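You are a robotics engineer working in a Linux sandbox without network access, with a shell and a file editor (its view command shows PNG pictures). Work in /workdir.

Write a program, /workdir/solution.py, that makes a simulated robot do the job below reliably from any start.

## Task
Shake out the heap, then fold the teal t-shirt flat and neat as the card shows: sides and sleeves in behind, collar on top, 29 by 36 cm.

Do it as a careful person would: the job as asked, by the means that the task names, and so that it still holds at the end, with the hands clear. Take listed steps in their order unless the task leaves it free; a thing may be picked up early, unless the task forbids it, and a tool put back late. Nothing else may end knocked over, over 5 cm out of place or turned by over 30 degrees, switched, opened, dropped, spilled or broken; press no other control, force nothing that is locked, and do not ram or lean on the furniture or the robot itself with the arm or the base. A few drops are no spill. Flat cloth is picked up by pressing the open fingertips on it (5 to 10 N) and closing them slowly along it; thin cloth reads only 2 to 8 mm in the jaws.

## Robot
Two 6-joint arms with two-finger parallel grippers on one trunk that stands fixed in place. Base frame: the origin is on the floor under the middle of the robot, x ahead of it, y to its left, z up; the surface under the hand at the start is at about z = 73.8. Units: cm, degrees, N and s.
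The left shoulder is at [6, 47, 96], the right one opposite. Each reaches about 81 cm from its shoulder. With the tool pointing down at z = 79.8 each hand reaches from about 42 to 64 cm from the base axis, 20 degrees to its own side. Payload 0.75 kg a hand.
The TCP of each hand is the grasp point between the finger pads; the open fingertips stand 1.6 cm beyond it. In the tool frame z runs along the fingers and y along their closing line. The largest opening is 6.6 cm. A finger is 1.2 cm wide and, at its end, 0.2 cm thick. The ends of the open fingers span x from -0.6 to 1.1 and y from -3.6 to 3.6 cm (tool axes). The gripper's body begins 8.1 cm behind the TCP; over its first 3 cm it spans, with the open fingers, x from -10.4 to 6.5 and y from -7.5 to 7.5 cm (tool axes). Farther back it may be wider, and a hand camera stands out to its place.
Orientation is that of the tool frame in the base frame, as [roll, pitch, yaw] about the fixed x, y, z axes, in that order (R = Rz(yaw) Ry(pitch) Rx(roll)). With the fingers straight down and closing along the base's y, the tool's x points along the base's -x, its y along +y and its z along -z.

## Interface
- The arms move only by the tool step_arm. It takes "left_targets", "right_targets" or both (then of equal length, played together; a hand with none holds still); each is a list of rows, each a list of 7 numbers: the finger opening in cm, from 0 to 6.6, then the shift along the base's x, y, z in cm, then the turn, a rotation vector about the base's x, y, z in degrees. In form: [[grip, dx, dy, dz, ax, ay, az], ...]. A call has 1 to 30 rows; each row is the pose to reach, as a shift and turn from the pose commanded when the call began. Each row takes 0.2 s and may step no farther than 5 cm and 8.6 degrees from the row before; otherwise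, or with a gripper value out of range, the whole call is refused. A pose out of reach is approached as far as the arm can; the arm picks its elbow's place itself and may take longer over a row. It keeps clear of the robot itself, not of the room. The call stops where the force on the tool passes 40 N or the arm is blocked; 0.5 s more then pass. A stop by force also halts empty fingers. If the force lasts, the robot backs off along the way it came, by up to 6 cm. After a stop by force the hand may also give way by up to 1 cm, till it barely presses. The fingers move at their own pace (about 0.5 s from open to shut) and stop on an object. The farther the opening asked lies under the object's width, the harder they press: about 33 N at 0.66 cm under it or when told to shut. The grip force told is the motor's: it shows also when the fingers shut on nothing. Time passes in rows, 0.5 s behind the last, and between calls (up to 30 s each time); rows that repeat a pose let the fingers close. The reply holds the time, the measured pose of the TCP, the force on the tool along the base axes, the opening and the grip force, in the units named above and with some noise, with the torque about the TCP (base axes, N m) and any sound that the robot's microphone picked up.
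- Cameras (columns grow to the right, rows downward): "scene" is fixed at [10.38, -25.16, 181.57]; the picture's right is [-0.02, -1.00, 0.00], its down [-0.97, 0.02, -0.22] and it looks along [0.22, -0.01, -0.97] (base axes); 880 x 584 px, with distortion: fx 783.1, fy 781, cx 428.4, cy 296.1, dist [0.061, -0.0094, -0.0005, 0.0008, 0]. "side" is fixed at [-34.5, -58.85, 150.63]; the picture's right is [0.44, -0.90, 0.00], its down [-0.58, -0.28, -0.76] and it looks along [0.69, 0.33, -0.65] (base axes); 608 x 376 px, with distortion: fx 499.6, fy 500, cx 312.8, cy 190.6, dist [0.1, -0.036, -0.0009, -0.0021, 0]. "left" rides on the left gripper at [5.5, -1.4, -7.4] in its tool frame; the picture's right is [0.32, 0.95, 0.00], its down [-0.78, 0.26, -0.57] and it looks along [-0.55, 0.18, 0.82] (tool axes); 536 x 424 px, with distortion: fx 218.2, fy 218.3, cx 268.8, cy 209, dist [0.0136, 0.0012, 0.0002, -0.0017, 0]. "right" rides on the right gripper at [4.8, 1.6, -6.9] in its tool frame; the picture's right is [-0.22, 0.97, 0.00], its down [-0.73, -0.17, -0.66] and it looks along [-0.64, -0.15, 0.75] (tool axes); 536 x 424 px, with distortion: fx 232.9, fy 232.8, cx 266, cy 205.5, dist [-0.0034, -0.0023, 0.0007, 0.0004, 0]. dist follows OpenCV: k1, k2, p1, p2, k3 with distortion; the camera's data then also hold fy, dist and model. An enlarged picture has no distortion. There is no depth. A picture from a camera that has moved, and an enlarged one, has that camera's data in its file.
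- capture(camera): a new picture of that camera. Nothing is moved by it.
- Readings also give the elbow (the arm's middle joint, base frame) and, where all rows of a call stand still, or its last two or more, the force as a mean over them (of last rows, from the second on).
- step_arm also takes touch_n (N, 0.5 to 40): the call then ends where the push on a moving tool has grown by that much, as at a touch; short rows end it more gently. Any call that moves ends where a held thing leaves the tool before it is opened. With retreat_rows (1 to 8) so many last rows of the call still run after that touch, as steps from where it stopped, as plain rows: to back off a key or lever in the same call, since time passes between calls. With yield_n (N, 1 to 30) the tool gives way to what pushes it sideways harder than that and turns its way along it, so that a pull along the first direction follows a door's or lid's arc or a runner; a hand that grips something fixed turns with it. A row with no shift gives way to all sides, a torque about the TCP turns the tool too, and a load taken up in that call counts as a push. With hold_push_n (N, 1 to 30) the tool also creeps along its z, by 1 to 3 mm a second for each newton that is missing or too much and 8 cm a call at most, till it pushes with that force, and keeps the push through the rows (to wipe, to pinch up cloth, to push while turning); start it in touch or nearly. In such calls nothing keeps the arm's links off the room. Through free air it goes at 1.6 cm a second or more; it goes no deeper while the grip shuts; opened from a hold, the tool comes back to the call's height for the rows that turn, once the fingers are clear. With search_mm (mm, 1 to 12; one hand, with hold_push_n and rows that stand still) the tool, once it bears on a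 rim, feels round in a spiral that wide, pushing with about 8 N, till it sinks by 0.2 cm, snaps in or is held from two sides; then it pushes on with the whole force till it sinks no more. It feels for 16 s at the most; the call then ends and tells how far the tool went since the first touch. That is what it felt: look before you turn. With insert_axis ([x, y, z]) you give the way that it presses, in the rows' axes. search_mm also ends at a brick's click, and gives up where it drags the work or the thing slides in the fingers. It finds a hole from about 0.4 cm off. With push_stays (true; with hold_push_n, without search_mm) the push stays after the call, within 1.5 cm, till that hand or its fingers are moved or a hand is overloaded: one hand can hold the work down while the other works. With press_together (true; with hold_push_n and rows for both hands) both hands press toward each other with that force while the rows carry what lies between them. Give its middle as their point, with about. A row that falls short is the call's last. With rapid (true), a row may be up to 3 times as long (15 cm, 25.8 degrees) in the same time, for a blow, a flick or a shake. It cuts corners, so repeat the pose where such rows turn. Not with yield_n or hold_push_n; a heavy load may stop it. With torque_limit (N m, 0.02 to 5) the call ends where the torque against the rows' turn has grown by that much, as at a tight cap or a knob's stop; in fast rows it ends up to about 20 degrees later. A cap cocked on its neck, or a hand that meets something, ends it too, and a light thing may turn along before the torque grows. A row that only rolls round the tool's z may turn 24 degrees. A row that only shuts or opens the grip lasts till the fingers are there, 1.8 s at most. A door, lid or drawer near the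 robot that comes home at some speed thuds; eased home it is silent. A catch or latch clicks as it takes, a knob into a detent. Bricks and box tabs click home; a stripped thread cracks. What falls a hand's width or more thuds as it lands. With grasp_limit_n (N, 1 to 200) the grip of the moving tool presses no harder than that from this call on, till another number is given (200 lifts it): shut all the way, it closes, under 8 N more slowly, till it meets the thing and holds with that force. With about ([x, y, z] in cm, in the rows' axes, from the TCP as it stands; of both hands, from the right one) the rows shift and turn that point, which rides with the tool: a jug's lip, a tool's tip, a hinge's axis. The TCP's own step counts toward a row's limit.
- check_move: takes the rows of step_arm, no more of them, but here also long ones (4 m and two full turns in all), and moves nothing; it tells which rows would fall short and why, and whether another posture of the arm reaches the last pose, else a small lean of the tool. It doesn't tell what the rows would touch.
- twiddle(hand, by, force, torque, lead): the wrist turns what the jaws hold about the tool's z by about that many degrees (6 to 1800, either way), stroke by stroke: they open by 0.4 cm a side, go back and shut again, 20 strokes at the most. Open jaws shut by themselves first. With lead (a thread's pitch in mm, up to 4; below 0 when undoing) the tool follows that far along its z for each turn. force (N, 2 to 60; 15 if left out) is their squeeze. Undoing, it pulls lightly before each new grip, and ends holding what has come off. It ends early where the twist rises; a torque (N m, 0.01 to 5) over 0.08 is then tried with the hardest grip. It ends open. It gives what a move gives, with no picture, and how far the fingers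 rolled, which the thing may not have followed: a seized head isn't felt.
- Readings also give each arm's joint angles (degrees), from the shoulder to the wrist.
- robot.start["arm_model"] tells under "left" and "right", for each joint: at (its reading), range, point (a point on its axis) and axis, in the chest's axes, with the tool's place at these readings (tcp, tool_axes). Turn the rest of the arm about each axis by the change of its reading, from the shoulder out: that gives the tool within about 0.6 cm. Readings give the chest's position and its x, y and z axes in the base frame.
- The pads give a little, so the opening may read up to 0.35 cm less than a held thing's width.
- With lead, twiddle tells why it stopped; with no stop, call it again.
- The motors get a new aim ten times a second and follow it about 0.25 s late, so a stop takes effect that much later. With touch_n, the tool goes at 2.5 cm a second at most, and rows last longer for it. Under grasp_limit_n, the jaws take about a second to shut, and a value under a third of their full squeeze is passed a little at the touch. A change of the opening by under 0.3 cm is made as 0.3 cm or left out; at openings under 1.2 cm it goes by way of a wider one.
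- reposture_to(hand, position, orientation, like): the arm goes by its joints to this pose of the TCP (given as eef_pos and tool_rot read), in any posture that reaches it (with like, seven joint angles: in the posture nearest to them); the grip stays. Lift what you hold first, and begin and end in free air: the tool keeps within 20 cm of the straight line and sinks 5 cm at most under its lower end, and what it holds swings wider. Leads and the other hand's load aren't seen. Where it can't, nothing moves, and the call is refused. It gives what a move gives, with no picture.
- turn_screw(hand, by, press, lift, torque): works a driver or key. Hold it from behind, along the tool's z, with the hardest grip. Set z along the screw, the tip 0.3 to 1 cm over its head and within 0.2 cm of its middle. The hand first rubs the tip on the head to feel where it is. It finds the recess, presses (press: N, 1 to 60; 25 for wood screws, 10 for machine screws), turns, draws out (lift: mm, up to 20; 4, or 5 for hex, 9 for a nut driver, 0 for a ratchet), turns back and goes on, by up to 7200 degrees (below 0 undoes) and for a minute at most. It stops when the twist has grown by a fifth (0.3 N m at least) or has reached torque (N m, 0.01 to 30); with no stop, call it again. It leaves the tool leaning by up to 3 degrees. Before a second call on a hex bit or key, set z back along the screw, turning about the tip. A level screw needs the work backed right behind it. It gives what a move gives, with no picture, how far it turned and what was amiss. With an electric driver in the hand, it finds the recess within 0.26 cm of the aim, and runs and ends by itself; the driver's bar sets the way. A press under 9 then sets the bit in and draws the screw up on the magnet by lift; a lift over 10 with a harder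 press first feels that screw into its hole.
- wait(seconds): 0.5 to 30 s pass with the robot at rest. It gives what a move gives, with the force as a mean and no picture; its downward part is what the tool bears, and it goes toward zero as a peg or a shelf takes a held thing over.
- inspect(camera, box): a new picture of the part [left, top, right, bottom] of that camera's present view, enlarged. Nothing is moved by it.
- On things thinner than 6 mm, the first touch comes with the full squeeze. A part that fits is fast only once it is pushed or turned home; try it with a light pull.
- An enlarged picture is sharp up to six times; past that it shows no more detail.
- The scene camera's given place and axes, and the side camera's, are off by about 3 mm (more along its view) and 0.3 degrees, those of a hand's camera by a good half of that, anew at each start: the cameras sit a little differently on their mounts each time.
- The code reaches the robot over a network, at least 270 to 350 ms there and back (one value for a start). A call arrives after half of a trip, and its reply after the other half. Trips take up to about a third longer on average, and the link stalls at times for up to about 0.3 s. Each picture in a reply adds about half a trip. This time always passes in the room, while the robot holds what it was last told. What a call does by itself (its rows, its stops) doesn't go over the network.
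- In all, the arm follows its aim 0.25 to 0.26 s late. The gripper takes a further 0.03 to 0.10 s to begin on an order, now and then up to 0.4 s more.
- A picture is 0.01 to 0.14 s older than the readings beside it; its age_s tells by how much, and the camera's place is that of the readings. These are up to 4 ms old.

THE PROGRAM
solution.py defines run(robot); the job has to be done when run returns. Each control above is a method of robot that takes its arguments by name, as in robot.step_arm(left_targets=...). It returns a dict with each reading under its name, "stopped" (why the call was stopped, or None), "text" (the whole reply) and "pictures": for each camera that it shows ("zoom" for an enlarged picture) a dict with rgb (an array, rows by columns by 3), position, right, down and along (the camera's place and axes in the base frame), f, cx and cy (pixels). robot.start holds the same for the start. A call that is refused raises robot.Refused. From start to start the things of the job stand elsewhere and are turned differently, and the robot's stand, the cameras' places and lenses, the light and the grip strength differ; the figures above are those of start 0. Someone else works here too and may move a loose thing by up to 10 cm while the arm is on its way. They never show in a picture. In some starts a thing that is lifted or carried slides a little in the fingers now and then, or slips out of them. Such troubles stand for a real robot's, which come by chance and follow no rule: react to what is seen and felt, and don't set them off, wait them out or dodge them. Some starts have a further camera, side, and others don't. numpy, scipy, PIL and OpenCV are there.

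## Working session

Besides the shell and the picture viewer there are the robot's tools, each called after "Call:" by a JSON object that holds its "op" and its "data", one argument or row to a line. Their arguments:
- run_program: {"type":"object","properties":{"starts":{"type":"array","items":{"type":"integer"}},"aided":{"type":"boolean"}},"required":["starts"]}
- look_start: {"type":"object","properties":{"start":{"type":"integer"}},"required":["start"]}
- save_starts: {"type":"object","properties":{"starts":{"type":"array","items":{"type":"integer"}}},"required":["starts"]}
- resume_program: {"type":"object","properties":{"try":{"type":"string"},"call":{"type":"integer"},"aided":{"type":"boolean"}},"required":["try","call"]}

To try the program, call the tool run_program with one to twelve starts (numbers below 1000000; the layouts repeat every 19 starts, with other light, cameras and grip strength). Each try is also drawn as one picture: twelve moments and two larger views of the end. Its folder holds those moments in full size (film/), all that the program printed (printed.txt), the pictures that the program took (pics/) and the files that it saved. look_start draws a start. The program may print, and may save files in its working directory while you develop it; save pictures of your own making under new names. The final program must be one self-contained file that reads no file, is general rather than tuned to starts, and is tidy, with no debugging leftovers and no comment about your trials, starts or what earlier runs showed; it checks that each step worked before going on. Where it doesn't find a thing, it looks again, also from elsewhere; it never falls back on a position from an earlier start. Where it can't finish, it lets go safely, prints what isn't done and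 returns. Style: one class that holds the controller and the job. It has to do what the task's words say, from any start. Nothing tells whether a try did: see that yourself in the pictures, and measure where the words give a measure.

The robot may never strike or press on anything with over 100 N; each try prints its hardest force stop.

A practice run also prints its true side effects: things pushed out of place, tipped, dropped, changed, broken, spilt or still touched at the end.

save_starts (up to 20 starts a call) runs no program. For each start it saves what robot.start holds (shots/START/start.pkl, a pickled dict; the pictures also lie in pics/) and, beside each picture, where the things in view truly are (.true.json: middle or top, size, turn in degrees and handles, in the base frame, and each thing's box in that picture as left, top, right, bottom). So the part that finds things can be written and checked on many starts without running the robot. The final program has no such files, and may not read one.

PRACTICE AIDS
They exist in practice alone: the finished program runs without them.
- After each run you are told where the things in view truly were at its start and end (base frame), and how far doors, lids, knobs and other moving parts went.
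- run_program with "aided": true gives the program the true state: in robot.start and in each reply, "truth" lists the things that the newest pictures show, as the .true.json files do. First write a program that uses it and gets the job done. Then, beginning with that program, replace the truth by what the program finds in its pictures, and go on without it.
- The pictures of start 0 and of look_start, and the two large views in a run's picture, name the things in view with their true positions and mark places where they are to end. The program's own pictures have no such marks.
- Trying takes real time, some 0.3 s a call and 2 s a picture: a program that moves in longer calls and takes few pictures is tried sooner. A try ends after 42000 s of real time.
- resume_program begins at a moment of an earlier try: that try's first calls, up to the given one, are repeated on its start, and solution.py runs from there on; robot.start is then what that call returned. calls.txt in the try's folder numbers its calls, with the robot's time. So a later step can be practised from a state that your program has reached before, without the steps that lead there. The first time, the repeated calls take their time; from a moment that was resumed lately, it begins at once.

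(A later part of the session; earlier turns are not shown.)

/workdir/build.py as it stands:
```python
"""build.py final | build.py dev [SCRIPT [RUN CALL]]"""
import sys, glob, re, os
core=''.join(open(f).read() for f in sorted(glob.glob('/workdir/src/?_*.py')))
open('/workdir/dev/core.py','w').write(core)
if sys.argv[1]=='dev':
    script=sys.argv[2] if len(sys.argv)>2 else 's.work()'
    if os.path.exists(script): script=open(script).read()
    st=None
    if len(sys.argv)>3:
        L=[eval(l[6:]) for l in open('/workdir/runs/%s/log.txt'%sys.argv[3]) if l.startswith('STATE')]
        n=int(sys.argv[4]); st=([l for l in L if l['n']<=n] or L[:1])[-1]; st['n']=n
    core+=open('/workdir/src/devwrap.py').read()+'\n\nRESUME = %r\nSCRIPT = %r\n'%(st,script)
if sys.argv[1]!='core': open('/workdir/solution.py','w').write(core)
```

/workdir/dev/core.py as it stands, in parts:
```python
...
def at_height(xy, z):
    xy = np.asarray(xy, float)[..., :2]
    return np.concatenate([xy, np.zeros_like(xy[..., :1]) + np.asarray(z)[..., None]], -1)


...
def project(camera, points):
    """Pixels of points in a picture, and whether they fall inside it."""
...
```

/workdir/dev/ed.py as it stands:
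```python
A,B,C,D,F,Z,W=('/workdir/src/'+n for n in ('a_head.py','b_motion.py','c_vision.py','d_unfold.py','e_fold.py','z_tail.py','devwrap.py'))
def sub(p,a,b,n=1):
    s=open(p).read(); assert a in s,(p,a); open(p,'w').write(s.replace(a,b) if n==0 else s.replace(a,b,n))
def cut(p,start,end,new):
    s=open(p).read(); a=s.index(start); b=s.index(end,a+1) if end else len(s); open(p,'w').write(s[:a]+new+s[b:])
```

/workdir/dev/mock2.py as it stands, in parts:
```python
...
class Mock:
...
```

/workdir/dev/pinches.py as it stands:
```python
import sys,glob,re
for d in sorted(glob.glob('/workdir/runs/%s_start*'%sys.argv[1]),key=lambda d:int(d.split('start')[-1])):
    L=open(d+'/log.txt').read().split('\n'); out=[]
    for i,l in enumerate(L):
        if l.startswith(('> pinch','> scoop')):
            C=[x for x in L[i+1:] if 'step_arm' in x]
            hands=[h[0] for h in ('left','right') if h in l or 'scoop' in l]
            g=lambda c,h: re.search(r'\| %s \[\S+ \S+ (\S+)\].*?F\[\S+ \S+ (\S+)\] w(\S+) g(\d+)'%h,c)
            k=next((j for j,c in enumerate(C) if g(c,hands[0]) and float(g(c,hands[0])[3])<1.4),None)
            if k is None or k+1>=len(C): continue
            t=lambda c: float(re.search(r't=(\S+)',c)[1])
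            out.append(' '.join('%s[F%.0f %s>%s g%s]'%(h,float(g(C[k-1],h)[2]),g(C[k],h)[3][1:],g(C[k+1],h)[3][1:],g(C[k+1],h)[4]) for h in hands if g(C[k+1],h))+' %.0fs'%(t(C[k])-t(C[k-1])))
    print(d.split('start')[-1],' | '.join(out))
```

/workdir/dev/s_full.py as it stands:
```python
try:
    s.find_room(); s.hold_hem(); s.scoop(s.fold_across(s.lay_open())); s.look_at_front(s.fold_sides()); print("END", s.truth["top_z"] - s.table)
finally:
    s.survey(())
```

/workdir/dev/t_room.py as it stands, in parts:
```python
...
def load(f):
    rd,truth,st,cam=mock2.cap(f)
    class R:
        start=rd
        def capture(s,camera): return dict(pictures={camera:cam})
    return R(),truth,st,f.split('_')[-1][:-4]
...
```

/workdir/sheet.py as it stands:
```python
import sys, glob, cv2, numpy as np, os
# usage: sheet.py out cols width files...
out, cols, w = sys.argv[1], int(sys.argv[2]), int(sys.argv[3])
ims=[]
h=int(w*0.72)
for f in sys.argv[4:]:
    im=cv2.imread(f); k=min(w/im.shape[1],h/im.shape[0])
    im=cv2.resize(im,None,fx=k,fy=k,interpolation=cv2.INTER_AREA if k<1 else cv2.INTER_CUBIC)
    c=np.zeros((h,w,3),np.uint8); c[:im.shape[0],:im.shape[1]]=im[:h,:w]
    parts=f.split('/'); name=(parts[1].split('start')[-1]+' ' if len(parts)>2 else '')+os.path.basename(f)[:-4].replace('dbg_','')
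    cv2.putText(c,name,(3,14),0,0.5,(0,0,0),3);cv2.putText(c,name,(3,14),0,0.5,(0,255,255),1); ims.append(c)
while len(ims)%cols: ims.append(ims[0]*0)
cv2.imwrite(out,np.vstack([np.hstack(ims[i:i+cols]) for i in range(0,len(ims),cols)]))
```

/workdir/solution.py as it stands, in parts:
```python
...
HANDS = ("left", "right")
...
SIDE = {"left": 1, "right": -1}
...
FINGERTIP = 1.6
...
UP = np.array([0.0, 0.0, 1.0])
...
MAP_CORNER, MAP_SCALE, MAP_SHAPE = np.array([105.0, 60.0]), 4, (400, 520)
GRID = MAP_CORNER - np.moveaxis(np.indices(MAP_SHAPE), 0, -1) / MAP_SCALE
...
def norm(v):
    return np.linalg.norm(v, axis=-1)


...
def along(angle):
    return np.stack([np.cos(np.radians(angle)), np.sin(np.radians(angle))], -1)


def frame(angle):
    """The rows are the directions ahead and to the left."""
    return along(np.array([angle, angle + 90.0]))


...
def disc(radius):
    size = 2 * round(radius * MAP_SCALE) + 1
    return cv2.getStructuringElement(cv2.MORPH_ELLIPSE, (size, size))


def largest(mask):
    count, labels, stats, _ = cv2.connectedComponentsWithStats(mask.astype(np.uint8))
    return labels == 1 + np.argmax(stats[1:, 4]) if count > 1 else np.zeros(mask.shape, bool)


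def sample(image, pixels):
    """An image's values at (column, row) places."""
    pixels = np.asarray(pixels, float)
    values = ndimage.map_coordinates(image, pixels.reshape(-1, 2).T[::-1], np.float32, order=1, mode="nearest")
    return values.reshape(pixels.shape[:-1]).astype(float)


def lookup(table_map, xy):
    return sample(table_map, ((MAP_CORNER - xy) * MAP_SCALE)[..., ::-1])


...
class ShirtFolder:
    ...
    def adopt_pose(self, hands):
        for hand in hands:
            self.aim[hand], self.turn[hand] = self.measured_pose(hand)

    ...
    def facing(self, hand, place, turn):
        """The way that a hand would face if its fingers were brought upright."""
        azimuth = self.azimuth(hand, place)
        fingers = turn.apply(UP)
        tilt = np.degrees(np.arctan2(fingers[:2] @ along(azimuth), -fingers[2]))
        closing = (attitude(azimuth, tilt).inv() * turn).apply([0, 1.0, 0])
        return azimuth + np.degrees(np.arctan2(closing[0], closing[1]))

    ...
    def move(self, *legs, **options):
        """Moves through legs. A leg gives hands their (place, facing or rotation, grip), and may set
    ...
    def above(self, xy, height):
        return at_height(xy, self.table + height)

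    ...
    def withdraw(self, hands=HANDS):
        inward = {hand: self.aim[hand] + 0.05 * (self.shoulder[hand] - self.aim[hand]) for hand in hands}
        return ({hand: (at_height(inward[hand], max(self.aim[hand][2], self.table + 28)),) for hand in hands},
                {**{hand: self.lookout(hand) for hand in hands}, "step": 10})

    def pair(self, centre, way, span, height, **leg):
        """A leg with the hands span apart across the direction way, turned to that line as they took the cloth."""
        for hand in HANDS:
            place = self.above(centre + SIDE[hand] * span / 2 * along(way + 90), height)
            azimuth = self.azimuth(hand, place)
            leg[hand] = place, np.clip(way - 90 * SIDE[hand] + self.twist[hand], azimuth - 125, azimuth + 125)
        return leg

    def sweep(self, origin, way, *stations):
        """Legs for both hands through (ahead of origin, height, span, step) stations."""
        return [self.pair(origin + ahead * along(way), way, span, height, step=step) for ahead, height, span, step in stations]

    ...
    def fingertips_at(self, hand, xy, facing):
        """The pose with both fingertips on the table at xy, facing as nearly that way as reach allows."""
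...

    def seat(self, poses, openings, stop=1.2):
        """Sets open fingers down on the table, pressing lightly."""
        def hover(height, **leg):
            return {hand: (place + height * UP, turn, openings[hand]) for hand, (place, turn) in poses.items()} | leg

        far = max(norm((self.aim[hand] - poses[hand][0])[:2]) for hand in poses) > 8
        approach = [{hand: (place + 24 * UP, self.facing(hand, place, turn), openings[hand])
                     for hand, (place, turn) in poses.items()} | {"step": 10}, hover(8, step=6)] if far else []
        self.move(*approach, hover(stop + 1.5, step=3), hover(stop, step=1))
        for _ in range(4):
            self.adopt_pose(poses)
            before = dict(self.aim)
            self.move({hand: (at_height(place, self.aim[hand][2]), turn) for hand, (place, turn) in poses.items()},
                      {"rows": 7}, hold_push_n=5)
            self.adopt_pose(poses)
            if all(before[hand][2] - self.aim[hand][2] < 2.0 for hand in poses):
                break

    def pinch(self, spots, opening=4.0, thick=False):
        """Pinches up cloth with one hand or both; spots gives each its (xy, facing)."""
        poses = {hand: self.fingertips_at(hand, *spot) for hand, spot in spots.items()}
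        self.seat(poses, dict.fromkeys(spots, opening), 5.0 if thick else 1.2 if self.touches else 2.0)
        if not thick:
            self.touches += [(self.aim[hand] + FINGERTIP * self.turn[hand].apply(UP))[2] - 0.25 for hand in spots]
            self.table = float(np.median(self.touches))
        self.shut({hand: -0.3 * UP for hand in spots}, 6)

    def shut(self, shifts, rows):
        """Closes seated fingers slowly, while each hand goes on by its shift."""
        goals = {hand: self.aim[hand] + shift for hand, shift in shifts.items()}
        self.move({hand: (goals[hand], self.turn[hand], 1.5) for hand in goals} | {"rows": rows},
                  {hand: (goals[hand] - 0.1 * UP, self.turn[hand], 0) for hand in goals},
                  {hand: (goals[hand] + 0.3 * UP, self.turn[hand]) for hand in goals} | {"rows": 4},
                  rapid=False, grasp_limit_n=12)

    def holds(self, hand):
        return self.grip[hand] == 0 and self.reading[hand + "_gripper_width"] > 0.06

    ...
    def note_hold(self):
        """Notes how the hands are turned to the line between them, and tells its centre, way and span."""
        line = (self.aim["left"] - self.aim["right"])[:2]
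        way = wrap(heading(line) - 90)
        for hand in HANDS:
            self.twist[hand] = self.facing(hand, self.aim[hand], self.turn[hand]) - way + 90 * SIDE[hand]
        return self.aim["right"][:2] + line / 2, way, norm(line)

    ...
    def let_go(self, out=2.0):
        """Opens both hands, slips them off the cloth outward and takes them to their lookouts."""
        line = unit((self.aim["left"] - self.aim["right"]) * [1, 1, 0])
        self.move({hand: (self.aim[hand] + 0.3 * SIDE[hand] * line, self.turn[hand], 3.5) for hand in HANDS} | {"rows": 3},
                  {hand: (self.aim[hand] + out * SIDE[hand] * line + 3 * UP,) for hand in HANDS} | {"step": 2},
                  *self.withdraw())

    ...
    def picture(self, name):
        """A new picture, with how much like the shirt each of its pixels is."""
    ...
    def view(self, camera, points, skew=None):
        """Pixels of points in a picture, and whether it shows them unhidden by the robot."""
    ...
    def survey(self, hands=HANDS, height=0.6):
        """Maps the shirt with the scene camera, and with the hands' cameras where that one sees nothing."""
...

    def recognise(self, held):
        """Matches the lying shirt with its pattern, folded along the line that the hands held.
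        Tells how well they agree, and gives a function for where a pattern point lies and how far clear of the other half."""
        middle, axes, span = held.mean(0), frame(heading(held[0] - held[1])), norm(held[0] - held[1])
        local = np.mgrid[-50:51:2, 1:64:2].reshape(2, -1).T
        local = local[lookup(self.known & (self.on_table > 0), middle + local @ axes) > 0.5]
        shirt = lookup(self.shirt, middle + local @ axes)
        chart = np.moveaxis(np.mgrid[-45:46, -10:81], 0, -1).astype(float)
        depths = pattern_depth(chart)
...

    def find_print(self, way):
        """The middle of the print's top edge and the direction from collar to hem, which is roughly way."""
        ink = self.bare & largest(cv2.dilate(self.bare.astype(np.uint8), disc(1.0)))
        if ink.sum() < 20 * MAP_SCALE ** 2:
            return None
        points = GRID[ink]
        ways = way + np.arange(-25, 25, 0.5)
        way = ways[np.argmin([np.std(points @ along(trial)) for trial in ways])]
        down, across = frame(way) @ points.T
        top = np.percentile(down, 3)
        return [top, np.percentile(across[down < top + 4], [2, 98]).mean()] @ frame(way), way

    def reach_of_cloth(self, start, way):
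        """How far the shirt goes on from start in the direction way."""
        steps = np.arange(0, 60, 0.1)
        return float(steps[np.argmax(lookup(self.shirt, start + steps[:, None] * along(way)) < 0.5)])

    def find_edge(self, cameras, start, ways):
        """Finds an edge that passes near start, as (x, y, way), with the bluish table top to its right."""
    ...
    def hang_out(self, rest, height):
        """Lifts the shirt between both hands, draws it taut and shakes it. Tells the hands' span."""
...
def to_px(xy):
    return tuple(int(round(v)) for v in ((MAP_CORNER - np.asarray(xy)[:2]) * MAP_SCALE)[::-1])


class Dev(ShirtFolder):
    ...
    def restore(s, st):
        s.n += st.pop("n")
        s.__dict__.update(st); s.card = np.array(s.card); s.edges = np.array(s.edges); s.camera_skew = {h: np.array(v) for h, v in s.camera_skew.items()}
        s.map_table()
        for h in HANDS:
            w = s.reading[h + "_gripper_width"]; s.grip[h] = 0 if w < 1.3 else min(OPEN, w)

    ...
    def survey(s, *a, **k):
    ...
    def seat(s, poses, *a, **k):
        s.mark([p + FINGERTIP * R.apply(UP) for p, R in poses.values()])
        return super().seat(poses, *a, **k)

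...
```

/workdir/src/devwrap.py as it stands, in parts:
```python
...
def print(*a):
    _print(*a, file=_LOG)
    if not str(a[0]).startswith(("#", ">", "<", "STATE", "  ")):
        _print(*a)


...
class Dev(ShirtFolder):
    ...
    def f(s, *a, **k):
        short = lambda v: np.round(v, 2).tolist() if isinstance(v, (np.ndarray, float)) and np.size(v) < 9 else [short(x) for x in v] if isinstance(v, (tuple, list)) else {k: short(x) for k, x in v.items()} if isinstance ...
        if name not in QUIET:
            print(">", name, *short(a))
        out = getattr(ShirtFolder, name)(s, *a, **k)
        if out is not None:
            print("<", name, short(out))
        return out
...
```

View /workdir/view/a.png

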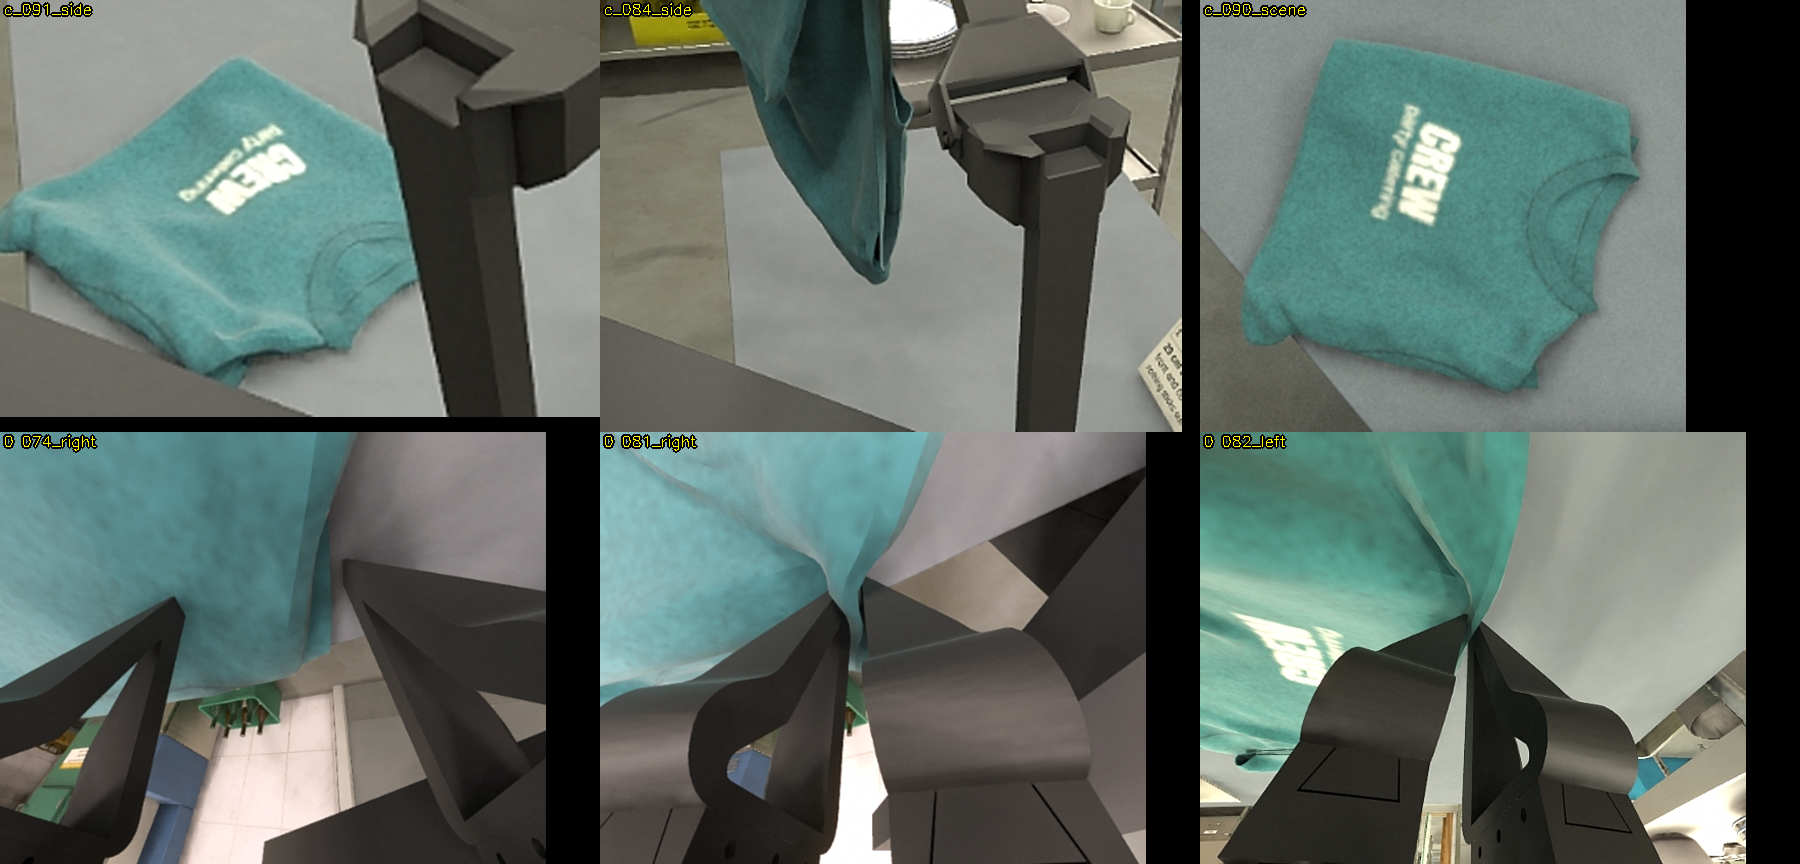

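```bash
cd /workdir; grep -v STATE runs/028_start17/log.txt | cut -c1-420 | sed -n '/#53 /,/Traceback/p'; python3 dev/pinches.py 028
```

```text
#53 right 1/2855
   TRUTH [[73.4, -26.0, 73.9], [66.4, 16.3, 75.5], [35.7, 14.6, 75.2], [39.4, -26.9, 75.8]] neck [34.0, -1.4, 73.7] open 0.63 top 78.3
> find_print 6.0
< find_print [[41.69, -2.86], -8.5]
< look_at_front [[41.69, -2.86], -8.5]
> reach_of_cloth [57.02, -5.15] 81.5
< reach_of_cloth 25.1
> reach_of_cloth [57.02, -5.15] -98.5
< reach_of_cloth 19.2
> pinch {'left': [[60.39, 17.4], -98.5], 'right': [[54.51, -21.96], 81.5]} 3.5
#54 step_arm 12/2867 t=135.8 | l [60.1 18.5 75.3] e[-0.3 0.2 -0.8] F[-5.2 1.3 5.2] w3.50 g0 | r [54.2 -22.0 75.7] e[-0.3 -0.1 -0.6] F[-1.7 -1.0 1.7] w3.52 g0
#55 step_arm 42/2909 t=138.2 | l [60.8 18.1 75.2] e[0.3 -0.2 -0.1] F[-5.9 3.3 8.2] w3.50 g0 | r [54.5 -21.9 75.3] e[0.0 0.1 -0.4] F[-4.4 -1.9 9.3] w3.52 g0
#56 step_arm 80/2989 t=142.8 | l [61.0 17.8 75.1] e[0.3 -0.2 -0.0] F[0.0 -0.3 7.5] w0.30 g14 | r [54.7 -21.8 75.3] e[0.1 0.1 0.0] F[0.8 -0.1 7.7] w0.25 g13
> note_hold
< note_hold [[57.64, -1.91], -8.84, 40.42]
#57 step_arm 43/3032 t=146.0 | l [53.3 20.7 115.4] e[0.2 -0.5 -1.1] F[-0.6 0.3 -0.7] w0.30 g14 | r [46.7 -22.6 115.8] e[0.4 0.1 -0.7] F[-3.3 -1.2 -3.4] w0.20 g33
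< best_place [[32.0, -14.0], 22.0]
#58 step_arm 57/3089 t=152.2 | l [55.5 17.0 75.5] e[-0.5 -0.5 -0.4] F[-5.6 2.4 4.7] w0.28 g13 | r [71.1 -20.2 75.6] e[0.0 -0.2 -0.4] F[0.4 -0.7 1.3] w0.20 g33
#59 step_arm 28/3117 t=156.3 | l [48.5 43.9 116.1] e[0.5 -0.1 -1.5] F[0.0 0.5 -1.2] w6.60 g0 | r [48.3 -52.3 117.2] e[0.3 -0.3 -0.4] F[-4.2 1.5 -2.7] w6.60 g0
< fold_across 22.0
> scoop 22.0
> look_at_front 22.0
#60 scene 1/3119
#61 left 1/3120
#62 right 1/3121
   TRUTH [[44.2, -29.0, 73.7], [33.3, 11.5, 73.7], [29.8, 14.4, 76.7], [59.5, -32.4, 73.6]] neck [36.9, -15.9, 74.3] open 0.48 top 79.4
> find_print 22.0
< find_print [[52.84, -10.19], 35.0]
< look_at_front [[52.84, -10.19], 35.0]
> reach_of_cloth [44.81, 1.28] 215.0
< reach_of_cloth 16.7
> reach_of_cloth [44.81, 1.28] 35.0
< reach_of_cloth 17.1
#63 step_arm 7/3128 t=161.8 | l [57.0 10.1 75.9] e[-0.1 -0.4 -0.4] F[0.5 -0.6 1.0] w4.47 g0 | r [33.0 -7.3 76.9] e[0.3 -0.2 -0.0] F[0.7 -0.3 0.5] w6.60 g0
#64 step_arm 29/3156 t=164.2 | l [57.1 10.1 75.6] e[0.1 -0.4 -0.2] F[-2.2 2.1 6.3] w4.50 g0 | r [32.8 -7.2 75.6] e[0.1 -0.1 -1.3] F[-3.4 -3.6 11.4] w6.60 g0
#65 right 4/3160
#66 step_arm 29/3189 t=166.6 | l [56.9 9.6 75.7] e[-0.2 -0.5 0.1] F[-0.8 0.1 5.9] w2.15 g1 | r [32.5 -7.4 75.4] e[-1.8 -1.2 -0.1] F[-1.9 -3.4 9.9] w5.67 g2 !! stopped in row 7 (right hand): the force on the tool passed its limit at 42 N (the readings are from after the stop); the commanded pose is now the measured one
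#67 scene 5/3194
   TRUTH [[44.2, -28.9, 73.7], [33.3, 11.5, 73.6], [30.0, 14.4, 76.9], [59.5, -32.4, 73.6]] neck [36.9, -15.8, 74.2] open 0.48 top 79.5
   Traceback (most recent call last):
0 r[F4 .70>.70 g18] 10s | l[F6 .45>.38 g33] 4s | r[F6 .40>.38 g13] 15s | l[F9 .25>.23 g34] r[F10 .28>.25 g33] 10s | l[F7 .33>.28 g33] r[F6 .50>.30 g33] 5s | l[F9 .35>.33 g11] r[F7 .00>.00 g4] 9s
1 r[F5 .68>.51 g24] 4s | l[F5 .30>.27 g24] 5s | r[F2 .20>.18 g24] 4s
2 r[F4 .91>.76 g30] 5s | l[F6 .95>.00 g26] 2s
3 r[F4 .46>.38 g34] 10s | l[F7 .42>.34 g33] 4s | r[F6 .27>.23 g34] 10s | l[F6 .49>.46 g33] r[F4 .30>.27 g16] 5s | l[F7 .30>.30 g33] r[F5 .38>.38 g13] 5s | l[F6 .27>.23 g33] r[F8 .49>.38 g33] 10s
5 r[F4 .57>.50 g21] 5s | l[F7 .42>.39 g21] 5s | r[F7 .00>.00 g5] 3s
7 r[F4 .41>.33 g33] 10s | l[F1 .18>.18 g10] 4s | r[F8 .00>.00 g10] 14s
9 r[F3 .90>.85 g9] 10s | l[F6 .35>.33 g10] 4s | r[F7 .45>.38 g33] 5s | l[F6 .35>.30 g33] 5s | l[F5 .30>.28 g33] r[F8 .23>.23 g10] 5s
12 r[F5 .59>.51 g22] 9s | l[F6 .25>.23 g22] 10s | r[F6 .34>.30 g22] 5s | l[F10 .44>.36 g22] r[F5 .42>.36 g22] 5s | l[F6 .25>.23 g22] r[F5 .40>.36 g22] 5s | l[F8 .32>.29 g22] r[F9 .34>.30 g22] 4s
13 r[F3 .45>.36 g32] 10s | l[F2 .31>.31 g15] 9s | r[F6 .50>.39 g33] 5s | l[F6 .31>.28 g9] r[F6 .00>.00 g0] 9s
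15 r[F4 .45>.40 g33] 4s | l[F7 .34>.29 g33] 9s | r[F6 .52>.45 g33] 14s | l[F9 .34>.31 g33] r[F6 .40>.34 g33] 6s
17 r[F3 .68>.65 g20] 9s | l[F7 .38>.33 g33] 5s | r[F7 .45>.38 g33] 9s | l[F11 .25>.20 g33] r[F12 .40>.33 g33] 9s | l[F8 .30>.30 g14] r[F9 .25>.20 g33] 5s
35 r[F2 .65>.54 g33] 10s | l[F6 .31>.31 g16] 5s | r[F6 .54>.48 g33] 4s | l[F7 .41>.37 g33] r[F6 .37>.37 g14] 14s
```

```bash
cd /workdir; cat > /tmp/cov.py <<'E'
import sys,pickle,numpy as np
sys.path.insert(0,'/workdir/dev')
from core import *
for s in range(38):
    st=pickle.load(open('shots/%d/start.pkl'%s,'rb')); c=dict(st['pictures']['scene'])
    for k in ("position","right","down","along"): c[k]=np.array(c[k],float)
    xs=np.arange(20,100.)
    out=[]
    for y in (15,-7,-28):
        ins=project(c,np.stack([xs,xs*0+y,xs*0+73.8],-1))[1]
        out.append((int(xs[ins].min()),int(xs[ins].max())) if ins.any() else None)
    print(s,c['position'].round(),c['rgb'].shape[1],round(c['f']/(c['position'][2]-74),1),out,'side' in st['pictures'])
E
python3 /tmp/cov.py
```

```text
0 [ 10. -25. 182.] 880 7.3 [(20, 82), (20, 81), (20, 81)] True
1 [ 23. -10. 179.] 880 5.4 [(20, 99), (20, 99), (20, 99)] True
2 [  4.  -8. 173.] 880 8.1 [(20, 99), (20, 90), (20, 80)] True
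3 [  9. -49. 178.] 880 5.5 [(20, 99), (20, 99), (20, 99)] True
4 [ 27.  17. 211.] 880 5.7 [(94, 96), (20, 99), (20, 99)] True
5 [  3.  -2. 175.] 880 7.9 [(20, 81), (20, 97), (20, 81)] True
6 [ -1.  -7. 176.] 880 8.0 [(20, 87), (20, 79), (20, 72)] True
7 [ 54. -14. 179.] 880 7.7 [(20, 58), (20, 61), (20, 63)] True
8 [ 11. -32. 182.] 880 7.2 [(20, 55), (20, 69), (20, 82)] True
9 [-22. -19. 209.] 880 5.7 [(20, 99), (20, 99), (20, 99)] True
10 [ 14. -14. 181.] 880 7.3 [(20, 98), (20, 89), (20, 80)] True
11 [ 18. -32. 183.] 880 5.2 [(20, 78), (20, 99), (20, 99)] True
12 [ 10.  -3. 179.] 880 7.5 [(20, 99), (20, 93), (20, 82)] True
13 [ 26.   2. 176.] 880 5.5 [(20, 99), (20, 99), (20, 99)] True
14 [-13. -27. 216.] 880 5.5 [(20, 99), (20, 99), (20, 99)] True
15 [-19.   4. 210.] 880 5.8 [(20, 99), (20, 99), (20, 99)] True
16 [  3.  -9. 174.] 880 8.0 [(20, 99), (20, 99), (20, 97)] True
17 [  9.   2. 175.] 880 7.3 [(20, 79), (20, 99), (20, 90)] True
18 [ 13. -17. 180.] 880 7.2 [(20, 92), (20, 88), (20, 83)] True
19 [  9.  -2. 176.] 880 7.3 [(20, 74), (20, 99), (20, 99)] True
20 [ -1.  -6. 174.] 880 8.1 [(20, 95), (20, 90), (20, 85)] True
21 [ 26.  -4. 177.] 880 5.3 [(20, 99), (20, 99), (20, 99)] True
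22 [ 18. -12. 184.] 880 7.1 [(20, 95), (20, 93), (20, 78)] True
23 [ 13. -16. 184.] 880 7.3 [(20, 82), (20, 87), (20, 73)] True
24 [ 45.   3. 175.] 880 7.6 [(20, 36), (20, 54), (20, 71)] True
25 [ -2.  -2. 175.] 880 7.7 [(20, 95), (20, 90), (20, 77)] True
26 [ -9. -24. 213.] 880 5.5 [(20, 99), (20, 99), (20, 99)] True
27 [ 14. -33. 183.] 880 5.6 [(20, 63), (20, 96), (20, 99)] True
28 [  7.  -9. 182.] 880 7.2 [(20, 84), (20, 93), (20, 78)] True
29 [ 18.  -7. 180.] 880 5.5 [(20, 95), (20, 99), (20, 99)] True
30 [ 20.   3. 181.] 880 5.5 [(20, 97), (20, 99), (20, 99)] True
31 [  9.  -5. 179.] 880 7.3 [(20, 99), (20, 92), (20, 84)] True
32 [  7.  -0. 179.] 880 7.1 [(20, 75), (20, 97), (20, 95)] True
33 [-11. -20. 218.] 880 5.6 [(20, 99), (20, 99), (20, 99)] True
34 [ 17.   7. 178.] 880 6.7 [(20, 79), (20, 90), (20, 99)] True
35 [ 53.   5. 172.] 880 7.9 [(20, 41), (20, 62), (20, 81)] True
36 [ 18. -16. 179.] 880 7.4 [(20, 78), (20, 74), (20, 70)] True
37 [ 36.   8. 174.] 880 7.7 [None, (20, 92), (20, 97)] True
```

```bash
cd /workdir; python3 - <<'E'
import sys; sys.path.insert(0,'dev')
from ed import *
cut(C,'    def find_print','    def reach_of_cloth','''    def find_print(self, way):
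        """The middle of the print's top edge and the direction from collar to hem, which is roughly way."""
        points = GRID[self.bare & largest(cv2.dilate(self.bare.astype(np.uint8), disc(1.0)))]
        if len(points) < 20 * MAP_SCALE ** 2:
            return None

        def crispness(trial):
            profile = np.histogram((points - points.mean(0)) @ along(trial), np.arange(-12, 12, 0.02))[0]
            return np.sum(ndimage.gaussian_filter1d(profile.astype(float), 12, order=1) ** 2)

        way = max(way + np.arange(-30, 30, 0.5), key=crispness)
        down, across = frame(way) @ points.T
        top = np.percentile(down, 3)
        ends = np.percentile(across[down < top + 4], [1, 99])
        self.print_size = (ends[1] - ends[0], np.percentile(down, 99) - top, len(points) / 16)
        return [top, ends.mean()] @ frame(way), way

''')
E
python3 build.py dev dev/s_full.py
cat > dev/t_print.py <<'E'
import sys,os,runpy,numpy as np,cv2,glob
sys.path.insert(0,'/workdir/dev'); import mock2
os.makedirs('/tmp/mock',exist_ok=True); os.chdir('/tmp/mock')
M=runpy.run_path('/workdir/solution.py'); globals().update({k:v for k,v in M.items() if not k.startswith('__') and k!='print'})
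def load(run,n,hands=True):
    first=n-2 if hands else n
    s=Dev(mock2.Mock(run,first-1))
    L=[eval(l[6:]) for l in open('/workdir/runs/%s/log.txt'%run) if l.startswith('STATE')]
    s.restore([l for l in L if l['n']<=n][-1]); s.survey(HANDS if hands else ()); return s
if __name__=='__main__':
    ims=[]
    for run,n,h,way in (('028_start0',60,0,8),('028_start0',65,1,8),('028_start17',53,1,6),('028_start17',62,1,22),('028_start3',66,1,8),('028_start3',66,1,-80),('028_start12',65,1,8),('028_start0',37,1,-60)):
        s=load(run,n,h); r=s.find_print(way); print(run,n,r,np.round(s.print_size,1))
        c=to_px(r[0]); im=s.colours[...,::-1].copy(); im2=im.copy(); im2[s.bare]=(0,0,255)
        for i in (im,im2):
            i=cv2.resize(i[c[1]-45:c[1]+35,c[0]-40:c[0]+40],None,fx=3,fy=3,interpolation=cv2.INTER_CUBIC)
            d=-along(r[1]+90)[::-1]*100; cv2.line(i,tuple((np.array([121,136])+d).astype(int)),tuple((np.array([121,136])-d).astype(int)),(0,255,255),1); ims.append(i)
    cv2.imwrite('/workdir/view/a.png',np.vstack([np.hstack(ims[0::2]),np.hstack(ims[1::2])]))
E
python3 dev/t_print.py
```

```text
028_start0 60 (array([40.15748087, -6.99399831]), np.float64(18.0)) [ 9.7  6.5 61.6]
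028_start0 65 (array([40.14788569, -6.95805849]), np.float64(18.0)) [ 9.8  6.5 62.2]
028_start17 53 (array([41.5, -3.5]), np.float64(0.0)) [12.   7.8 77.9]
028_start17 62 (array([ 52.84485494, -10.17663957]), np.float64(34.5)) [10.6  6.7 75.7]
028_start3 66 (array([46.88141823,  3.57563178]), np.float64(4.0)) [ 7.4 11.4 74.7]
028_start3 66 (array([50.91506435,  7.95878386]), np.float64(-67.5)) [11.1  6.6 74.7]
028_start12 65 (array([42.64123733,  3.99683046]), np.float64(11.5)) [ 6.8 11.4 64.9]
028_start0 37 (array([53.08467916,  3.90251539]), np.float64(-51.0)) [10.2  6.4 67.2]
```

View /workdir/view/a.png

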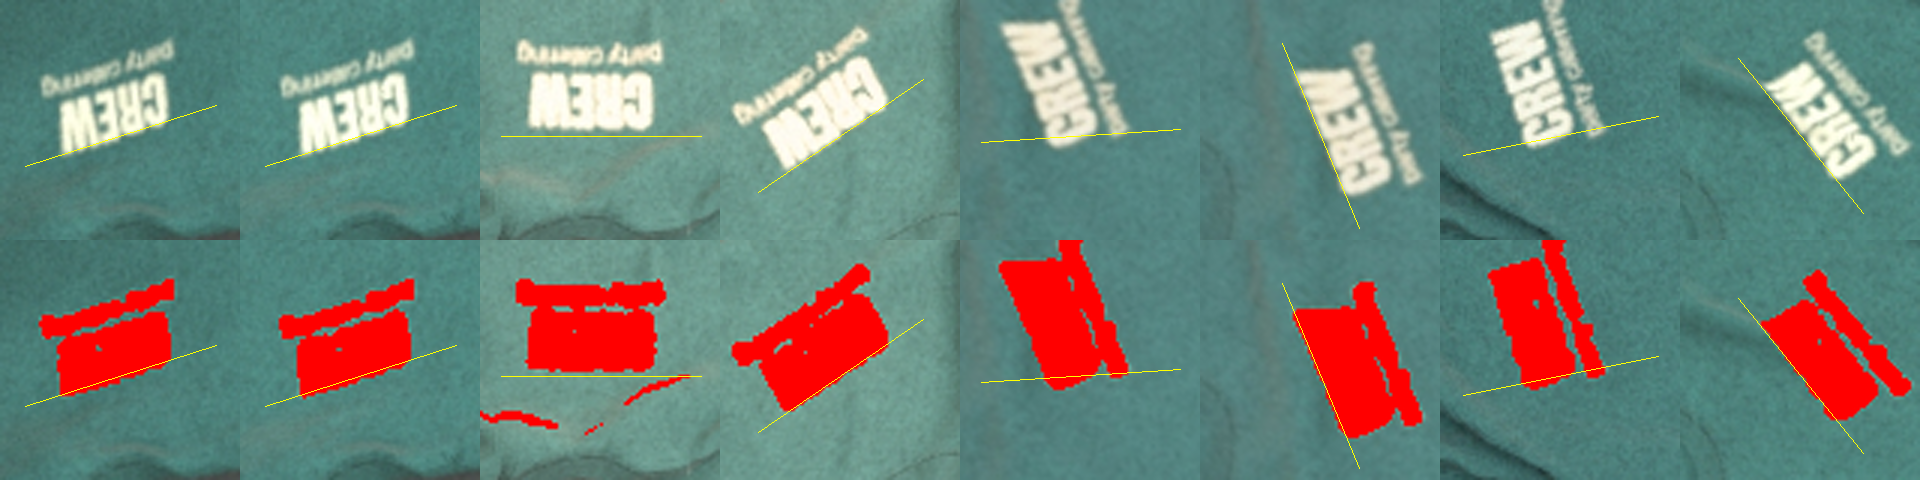

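```bash
cd /workdir; cat > dev/flat.py <<'E'
import sys,json,numpy as np,cv2
sys.path.insert(0,'/workdir/dev')
from core import *
def cam(f):
    c=json.load(open(f[:-4]+'.json')); c['rgb']=cv2.imread(f)[...,::-1].copy()
    for k in ("position","right","down","along"): c[k]=np.array(c[k],float)
    return c
def flat(c,centre,way,z=74.3,a=(-6,34),b=26,k=10):
    A,B=np.meshgrid(np.arange(a[0],a[1],1/k),np.arange(-b,b,1/k),indexing='ij')
    P=at_height(np.array(centre)+A[...,None]*along(way)+B[...,None]*along(way+90),z)
    im=cv2.remap(c['rgb'][...,::-1].copy(),project(c,P)[0].astype(np.float32),None,cv2.INTER_CUBIC)
    for i in range(-50,80,5):
        for j in range(-50,51,5): cv2.circle(im,(int((j+b)*k),int((i-a[0])*k)),1 if i or j else 3,(0,0,255),-1)
    return im
if __name__=='__main__':
    ims=[flat(cam('runs/015_start0/pics/056_scene.png'),(21,-13),13),flat(cam('runs/015_start0/pics/069_scene.png'),(31,-15),25),flat(cam('runs/020_start0/pics/090_scene.png'),(40,-26),70,75)]
    cv2.imwrite('view/a.png',np.hstack(ims))
E
head -c 600 runs/015_start0/pics/056_scene.json; python3 dev/flat.py
```

```text
{"position": [10.38, -25.16, 181.57], "right": [-0.0248, -0.9997, 0.0], "down": [-0.9745, 0.0241, -0.2232], "along": [0.2231, -0.0055, -0.9748], "f": 783.1, "cx": 428.4, "cy": 296.1, "fy": 781.0, "dist": [0.061, -0.0094, -0.0005, 0.0008, 0], "model": "radial", "age_s": 0.091}
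```

View /workdir/view/a.png

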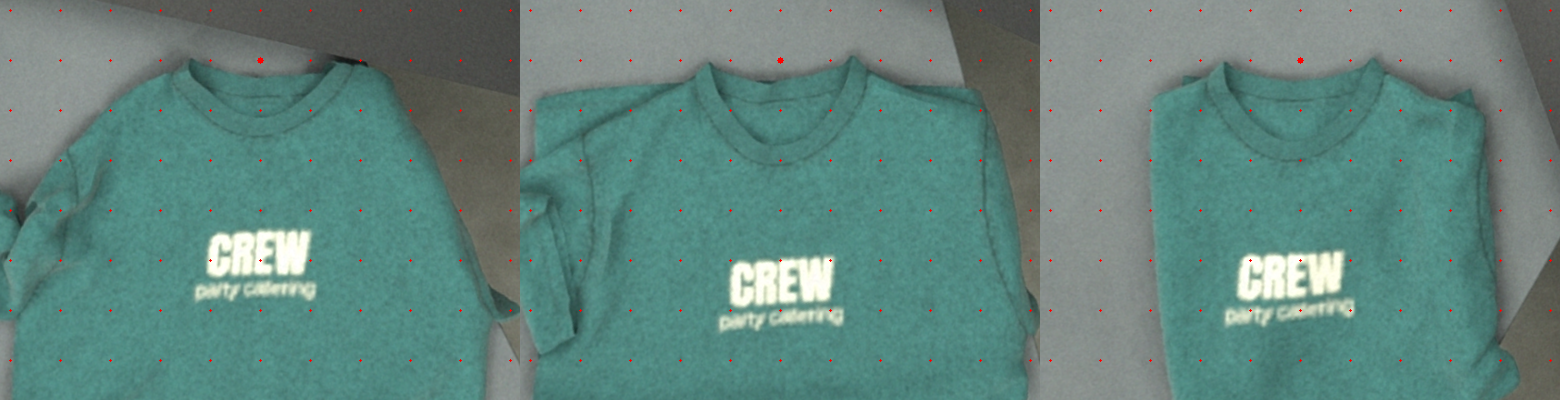

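```bash
cd /workdir; cp -r src src_028; python3 - <<'E'
import sys; sys.path.insert(0,'dev')
from ed import *
cut(B,'    def seat(','    def holds','''    def seat(self, poses, openings, stop=1.2):
        """Sets open fingers down on the table, pressing lightly. On the way each hand's camera corrects its aim."""
        def hover(height, **leg):
            return {hand: (place + height * UP, turn, openings[hand]) for hand, (place, turn) in poses.items()} | leg

        far = max(norm((self.aim[hand] - poses[hand][0])[:2]) for hand in poses) > 8
        approach = [{hand: (place + 24 * UP, self.facing(hand, place, turn), openings[hand])
                     for hand, (place, turn) in poses.items()} | {"step": 10}, hover(stop + 7, step=6)] if far else []
        self.move(*approach, hover(stop + 3, step=3))
        poses = {hand: (place + at_height(self.offset_seen(hand, place[:2]), 0), turn) for hand, (place, turn) in poses.items()}
        self.move(hover(stop + 2), hover(stop, step=1))
        for _ in range(4):
            self.adopt_pose(poses)
            before = dict(self.aim)
            self.move({hand: (at_height(place, self.aim[hand][2]), turn) for hand, (place, turn) in poses.items()},
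                      {"rows": 7}, hold_push_n=5)
            self.adopt_pose(poses)
            if all(before[hand][2] - self.aim[hand][2] < 2.0 for hand in poses):
                break

    def pinch(self, spots, opening=4.0, thick=False):
        """Pinches up cloth with one hand or both; spots gives each its (xy, facing)."""
        poses = {hand: self.fingertips_at(hand, *spot) for hand, spot in spots.items()}
        self.seat(poses, dict.fromkeys(spots, opening), 5.0 if thick else 1.2 if self.touches else 2.0)
        if not thick:
            self.touches += [(self.aim[hand] + FINGERTIP * self.turn[hand].apply(UP))[2] - 0.25 for hand in spots]
            self.table = float(np.median(self.touches))
        self.shut({hand: -0.3 * UP for hand in spots}, 6)

    def shut(self, shifts, rows):
        """Closes seated fingers slowly, while each hand goes on by its shift."""
        goals = {hand: self.aim[hand] + shift for hand, shift in shifts.items()}
        self.move({hand: (goals[hand], self.turn[hand], 1.5) for hand in goals} | {"rows": rows},
                  {hand: (goals[hand] - 0.1 * UP, self.turn[hand], 0) for hand in goals},
                  {hand: (goals[hand] + 0.3 * UP, self.turn[hand]) for hand in goals} | {"rows": 4}, rapid=False)

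''')
sub(C,'    def recognise','''    def offset_seen(self, hand, xy):
        """How far off its mapped place the outline round xy lies, as the hand above it sees it."""
        camera = self.picture(hand)
        near = xy + np.mgrid[-8:8.1:0.4, -8:8.1:0.4].reshape(2, -1).T
        pixels, seen = self.view(camera, self.above(near, 0.5), np.zeros(3))
        seen &= (lookup(self.known, near) > 0.9) & (lookup(self.on_table, near) > 0)
        weights = np.exp(-norm(near[seen] - xy) ** 2 / 32)
        shifts = np.mgrid[-4:4.1:0.2, -4:4.1:0.2].reshape(2, -1).T
        misfit = abs(lookup(self.shirt, near[seen] - shifts[:, None]) - sample(camera["teal"], pixels[seen])) @ weights
        return shifts[np.argmin(misfit + 2.5 * norm(shifts) ** 2)]

    def recognise''')
E
cat > dev/s1.py <<'E'
def tight():
    s.move({h: (s.aim[h], s.turn[h]) for h in HANDS}, grasp_limit_n=12)
    s.move({h: (s.aim[h], s.turn[h]) for h in HANDS})
def half(rest, c=np.array([36., -14]), way=22):
    span = s.hang_out(rest, 70)
    s.move(s.pair(c - 7 * along(way), way, span, 71), {"rows": 2})
    s.picture("side")
    s.move(*s.sweep(c, way, (-5, 68, span, 3), (15, 59, span, 4), (30, 45, span, 4.5), (31, 28, span, 4.5)))
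    s.survey(()); s.picture("side")
    s.move(*s.sweep(c, way, (27, 24, span, 4), (3, 5, span, 4), (0, 2.8, rest, 1.5)))
    s.let_go(); s.survey(); s.picture("side")
s.move(*s.withdraw()); s.survey()
way = 12; c = np.array([21, -13]) + 1.2 * along(way + 90)
spots = {}
for h in HANDS:
    p = c + 12 * along(way) + SIDE[h] * 13 * along(way + 90)
    spots[h] = (p - (s.reach_of_cloth(p, way + 180) - 2.0) * along(way), way - 90 * SIDE[h])
spots["left"] = (c + 4.5 * along(way) + 11.5 * along(way + 90), way - 90)
s.pinch(spots)
_, _, rest = s.note_hold()
s.move({h: (s.aim[h] + 5 * UP,) for h in HANDS} | {"step": 3})
tight(); tight()
half(rest)
E
python3 build.py dev dev/s1.py 028_start0 36; grep RESUME solution.py | tail -1 | cut -c1-400
```

```text
RESUME = {'n': 36, 'table': 73.94, 'touches': [73.94], 'grey': {'scene': [-0.054, -0.019], 'left': [-0.023, -0.069], 'right': [0.042, 0.012]}, 'camera_skew': {'left': [0.0, 0.0, 0.0], 'right': [0.0, 0.0, 0.0]}, 'edges': [[19.259, -1.554, 39.0], [71.327, 40.61, -51.0], [63.311, -55.955, 219.0]], 'card': [46.8, -45.6, 40.0], 'twist': {'left': 0.0, 'right': 0.0}}
```

Call:
{"op": "resume_program", "data": {
  "try": "014_start0",
  "call": 36,
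  "aided": true
}}

```text
start 0: the program ran to its end; ended at 116 s after 18 calls; force stops 1, the hardest at 40 N; side effects: crew shirt is still touched; picture: runs/029_start0/film.png
truly, at the start (base frame, cm): teal t-shirt middle [35.5, -13.3, 78.2], its own corners (two of the hem, then the upper outer ends) [[42.1, -20.0, 74.2], [33.3, -13.7, 74.0], [50.2, -11.4, 75.0], [35.3, -22.4, 74.0]], the middle of its top edge [30.8, -2.9, 74.3], 12% lying open; folding card middle [37.9, -62.9, 83.7], turned -141.0 degrees
truly, at the end (base frame, cm): teal t-shirt middle [47.4, -9.3, 75.3], its own corners (two of the hem, then the upper outer ends) [[77.2, -27.1, 76.6], [65.1, 15.3, 74.9], [31.1, 9.5, 60.0], [36.1, -36.4, 74.0]], the middle of its top edge [23.0, -15.6, 80.7], 70% lying open; folding card middle [37.9, -62.9, 83.7], turned -141.0 degrees
EXC Setback('the left hand has no cloth in it') ['half', 'hang_out', 'check_hold']
```

```bash
cd /workdir; cat > lg.sh <<'E'
#!/bin/bash
grep -v -e STATE -e '^  File' -e '^    ' runs/$1/log.txt | cut -c1-${2:-200}
E
chmod +x lg.sh; ./lg.sh 029_start0 330; python3 sheet.py view/a.png 3 560 runs/029_start0/dbg* $(ls runs/029_start0/pics/*left.png | tail -1) $(ls runs/029_start0/pics/*right.png | tail -1)
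```

```text
#37 step_arm 2/2 t=92.5 | l [47.4 43.8 118.8] e[-0.6 -0.2 0.9] F[-3.6 -0.9 -2.7] w6.60 g0 | r [47.5 -51.8 118.4] e[-0.5 0.2 0.4] F[-3.6 1.3 -1.7] w6.60 g0
#38 scene 1/3
#39 left 1/4
#40 right 1/5
   TRUTH [[79.8, -26.0, 76.6], [67.8, 16.3, 74.9], [36.4, 10.8, 60.2], [41.2, -35.1, 74.0]] neck [22.0, -12.5, 74.1] open 0.73 top 78.4
> reach_of_cloth [29.79, 3.38] 192
< reach_of_cloth 7.6
> reach_of_cloth [35.19, -22.05] 192
< reach_of_cloth 9.6
> pinch {'left': [[22.76, 0.36], -78], 'right': [[27.76, -23.63], 102]}
#41 step_arm 2/7 t=97.6 | l [22.0 0.2 81.2] e[-0.8 -0.2 1.5] F[0.8 -0.9 0.6] w4.00 g0 | r [27.6 -23.2 80.5] e[-0.1 0.4 0.8] F[0.3 -0.4 0.7] w4.00 g0 !! left hand out of reach, approached as far as the arm can: row 11 (row 11: the arm would meet the robot's body; short by 0.5 cm and 0.0 degrees)
> offset_seen left [22.76, 0.36]
#42 left 1/8
< offset_seen [0.0, 0.0]
> offset_seen right [27.76, -23.63]
#43 right 1/9
< offset_seen [-0.2, -0.8]
#44 step_arm 1/10 t=100.0 | l [22.6 0.8 77.8] e[-0.2 0.4 1.1] F[-1.0 3.1 1.2] w4.00 g0 | r [27.1 -23.9 78.6] e[-0.5 0.5 1.8] F[0.8 0.6 0.8] w4.00 g0 !! left hand out of reach, approached as far as the arm can: row 2 (row 2: the arm would meet the robot's body; short by 0.5 cm and 0.0 degrees)
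#45 step_arm 2/12 t=101.2 | l [22.8 0.4 76.8] e[0.0 0.0 0.1] F[-0.8 1.6 0.9] w4.00 g0 | r [27.1 -24.0 77.5] e[-0.5 0.5 0.8] F[0.3 0.6 0.2] w4.00 g0
#46 step_arm 15/26 t=103.6 | l [22.9 0.1 76.0] e[0.1 -0.2 -0.8] F[-0.8 4.7 8.4] w4.00 g0 | r [27.3 -24.5 75.9] e[-0.2 -0.0 -1.6] F[-1.2 0.4 0.9] w4.00 g0
#47 step_arm 22/49 t=106.7 | l [22.9 0.0 76.0] e[-0.0 -0.1 0.0] F[-1.0 3.1 7.5] w0.00 g26 | r [27.6 -24.3 75.7] e[0.3 0.1 -0.3] F[-1.1 -1.2 7.2] w0.20 g33 !! left hand out of reach, approached as far as the arm can: row 7 (row 7: the arm would meet the robot's body; short by 0.3 cm and 0.0 degrees)
#48 step_arm 9/58 t=108.0 | l [22.9 0.1 76.1] e[-0.0 -0.1 0.0] F[-2.3 3.9 4.5] w0.00 g26 | r [27.5 -24.5 75.7] e[0.2 0.0 -0.2] F[0.4 1.5 3.6] w0.20 g33
> note_hold
< note_hold [[25.1, -12.17], 10.17, 24.97]
#49 step_arm 10/68 t=109.4 | l [22.6 0.9 79.2] e[-0.2 0.8 -1.8] F[0.2 -1.3 -2.2] w0.00 g26 | r [27.4 -24.7 80.3] e[0.1 -0.3 -0.6] F[0.2 0.4 -1.2] w0.20 g33
#50 step_arm 11/79 t=110.9 | l [22.6 0.9 79.2] e[-0.3 0.8 -1.8] F[0.9 -0.8 -2.1] w0.00 g26 | r [27.2 -24.9 80.4] e[-0.1 -0.4 -0.5] F[0.3 0.1 -1.8] w0.23 g14
#51 step_arm 8/87 t=112.0 | l [22.6 0.9 79.2] e[-0.3 0.8 -1.8] F[0.9 -0.8 -2.6] w0.00 g26 | r [27.2 -24.9 80.4] e[-0.1 -0.4 -0.5] F[0.1 -0.7 -2.0] w0.20 g33
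#52 step_arm 7/94 t=113.1 | l [22.6 0.9 79.2] e[-0.3 0.8 -1.8] F[0.6 -0.7 -1.9] w0.00 g26 | r [27.2 -24.9 80.4] e[-0.1 -0.4 -0.5] F[0.3 0.2 -0.5] w0.23 g15
#53 step_arm 7/101 t=114.2 | l [22.6 0.9 79.2] e[-0.3 0.8 -1.8] F[0.8 -0.7 -1.6] w0.00 g26 | r [27.2 -24.9 80.4] e[-0.1 -0.4 -0.5] F[0.4 0.6 -0.5] w0.20 g33
> hang_out 24.97 70
> note_hold
< note_hold [[25.1, -12.17], 10.17, 24.97]
#54 step_arm 10/112 t=115.7 | l [23.0 0.2 90.0] e[0.1 0.1 -2.1] F[0.0 0.1 -0.8] w0.00 g26 | r [27.3 -24.6 91.1] e[0.0 -0.1 -1.0] F[0.5 0.3 -2.2] w0.20 g33
   Traceback (most recent call last):
<run_path>.Setback: the left hand has no cloth in it

EXC Setback('the left hand has no cloth in it') ['half', 'hang_out', 'check_hold']
```

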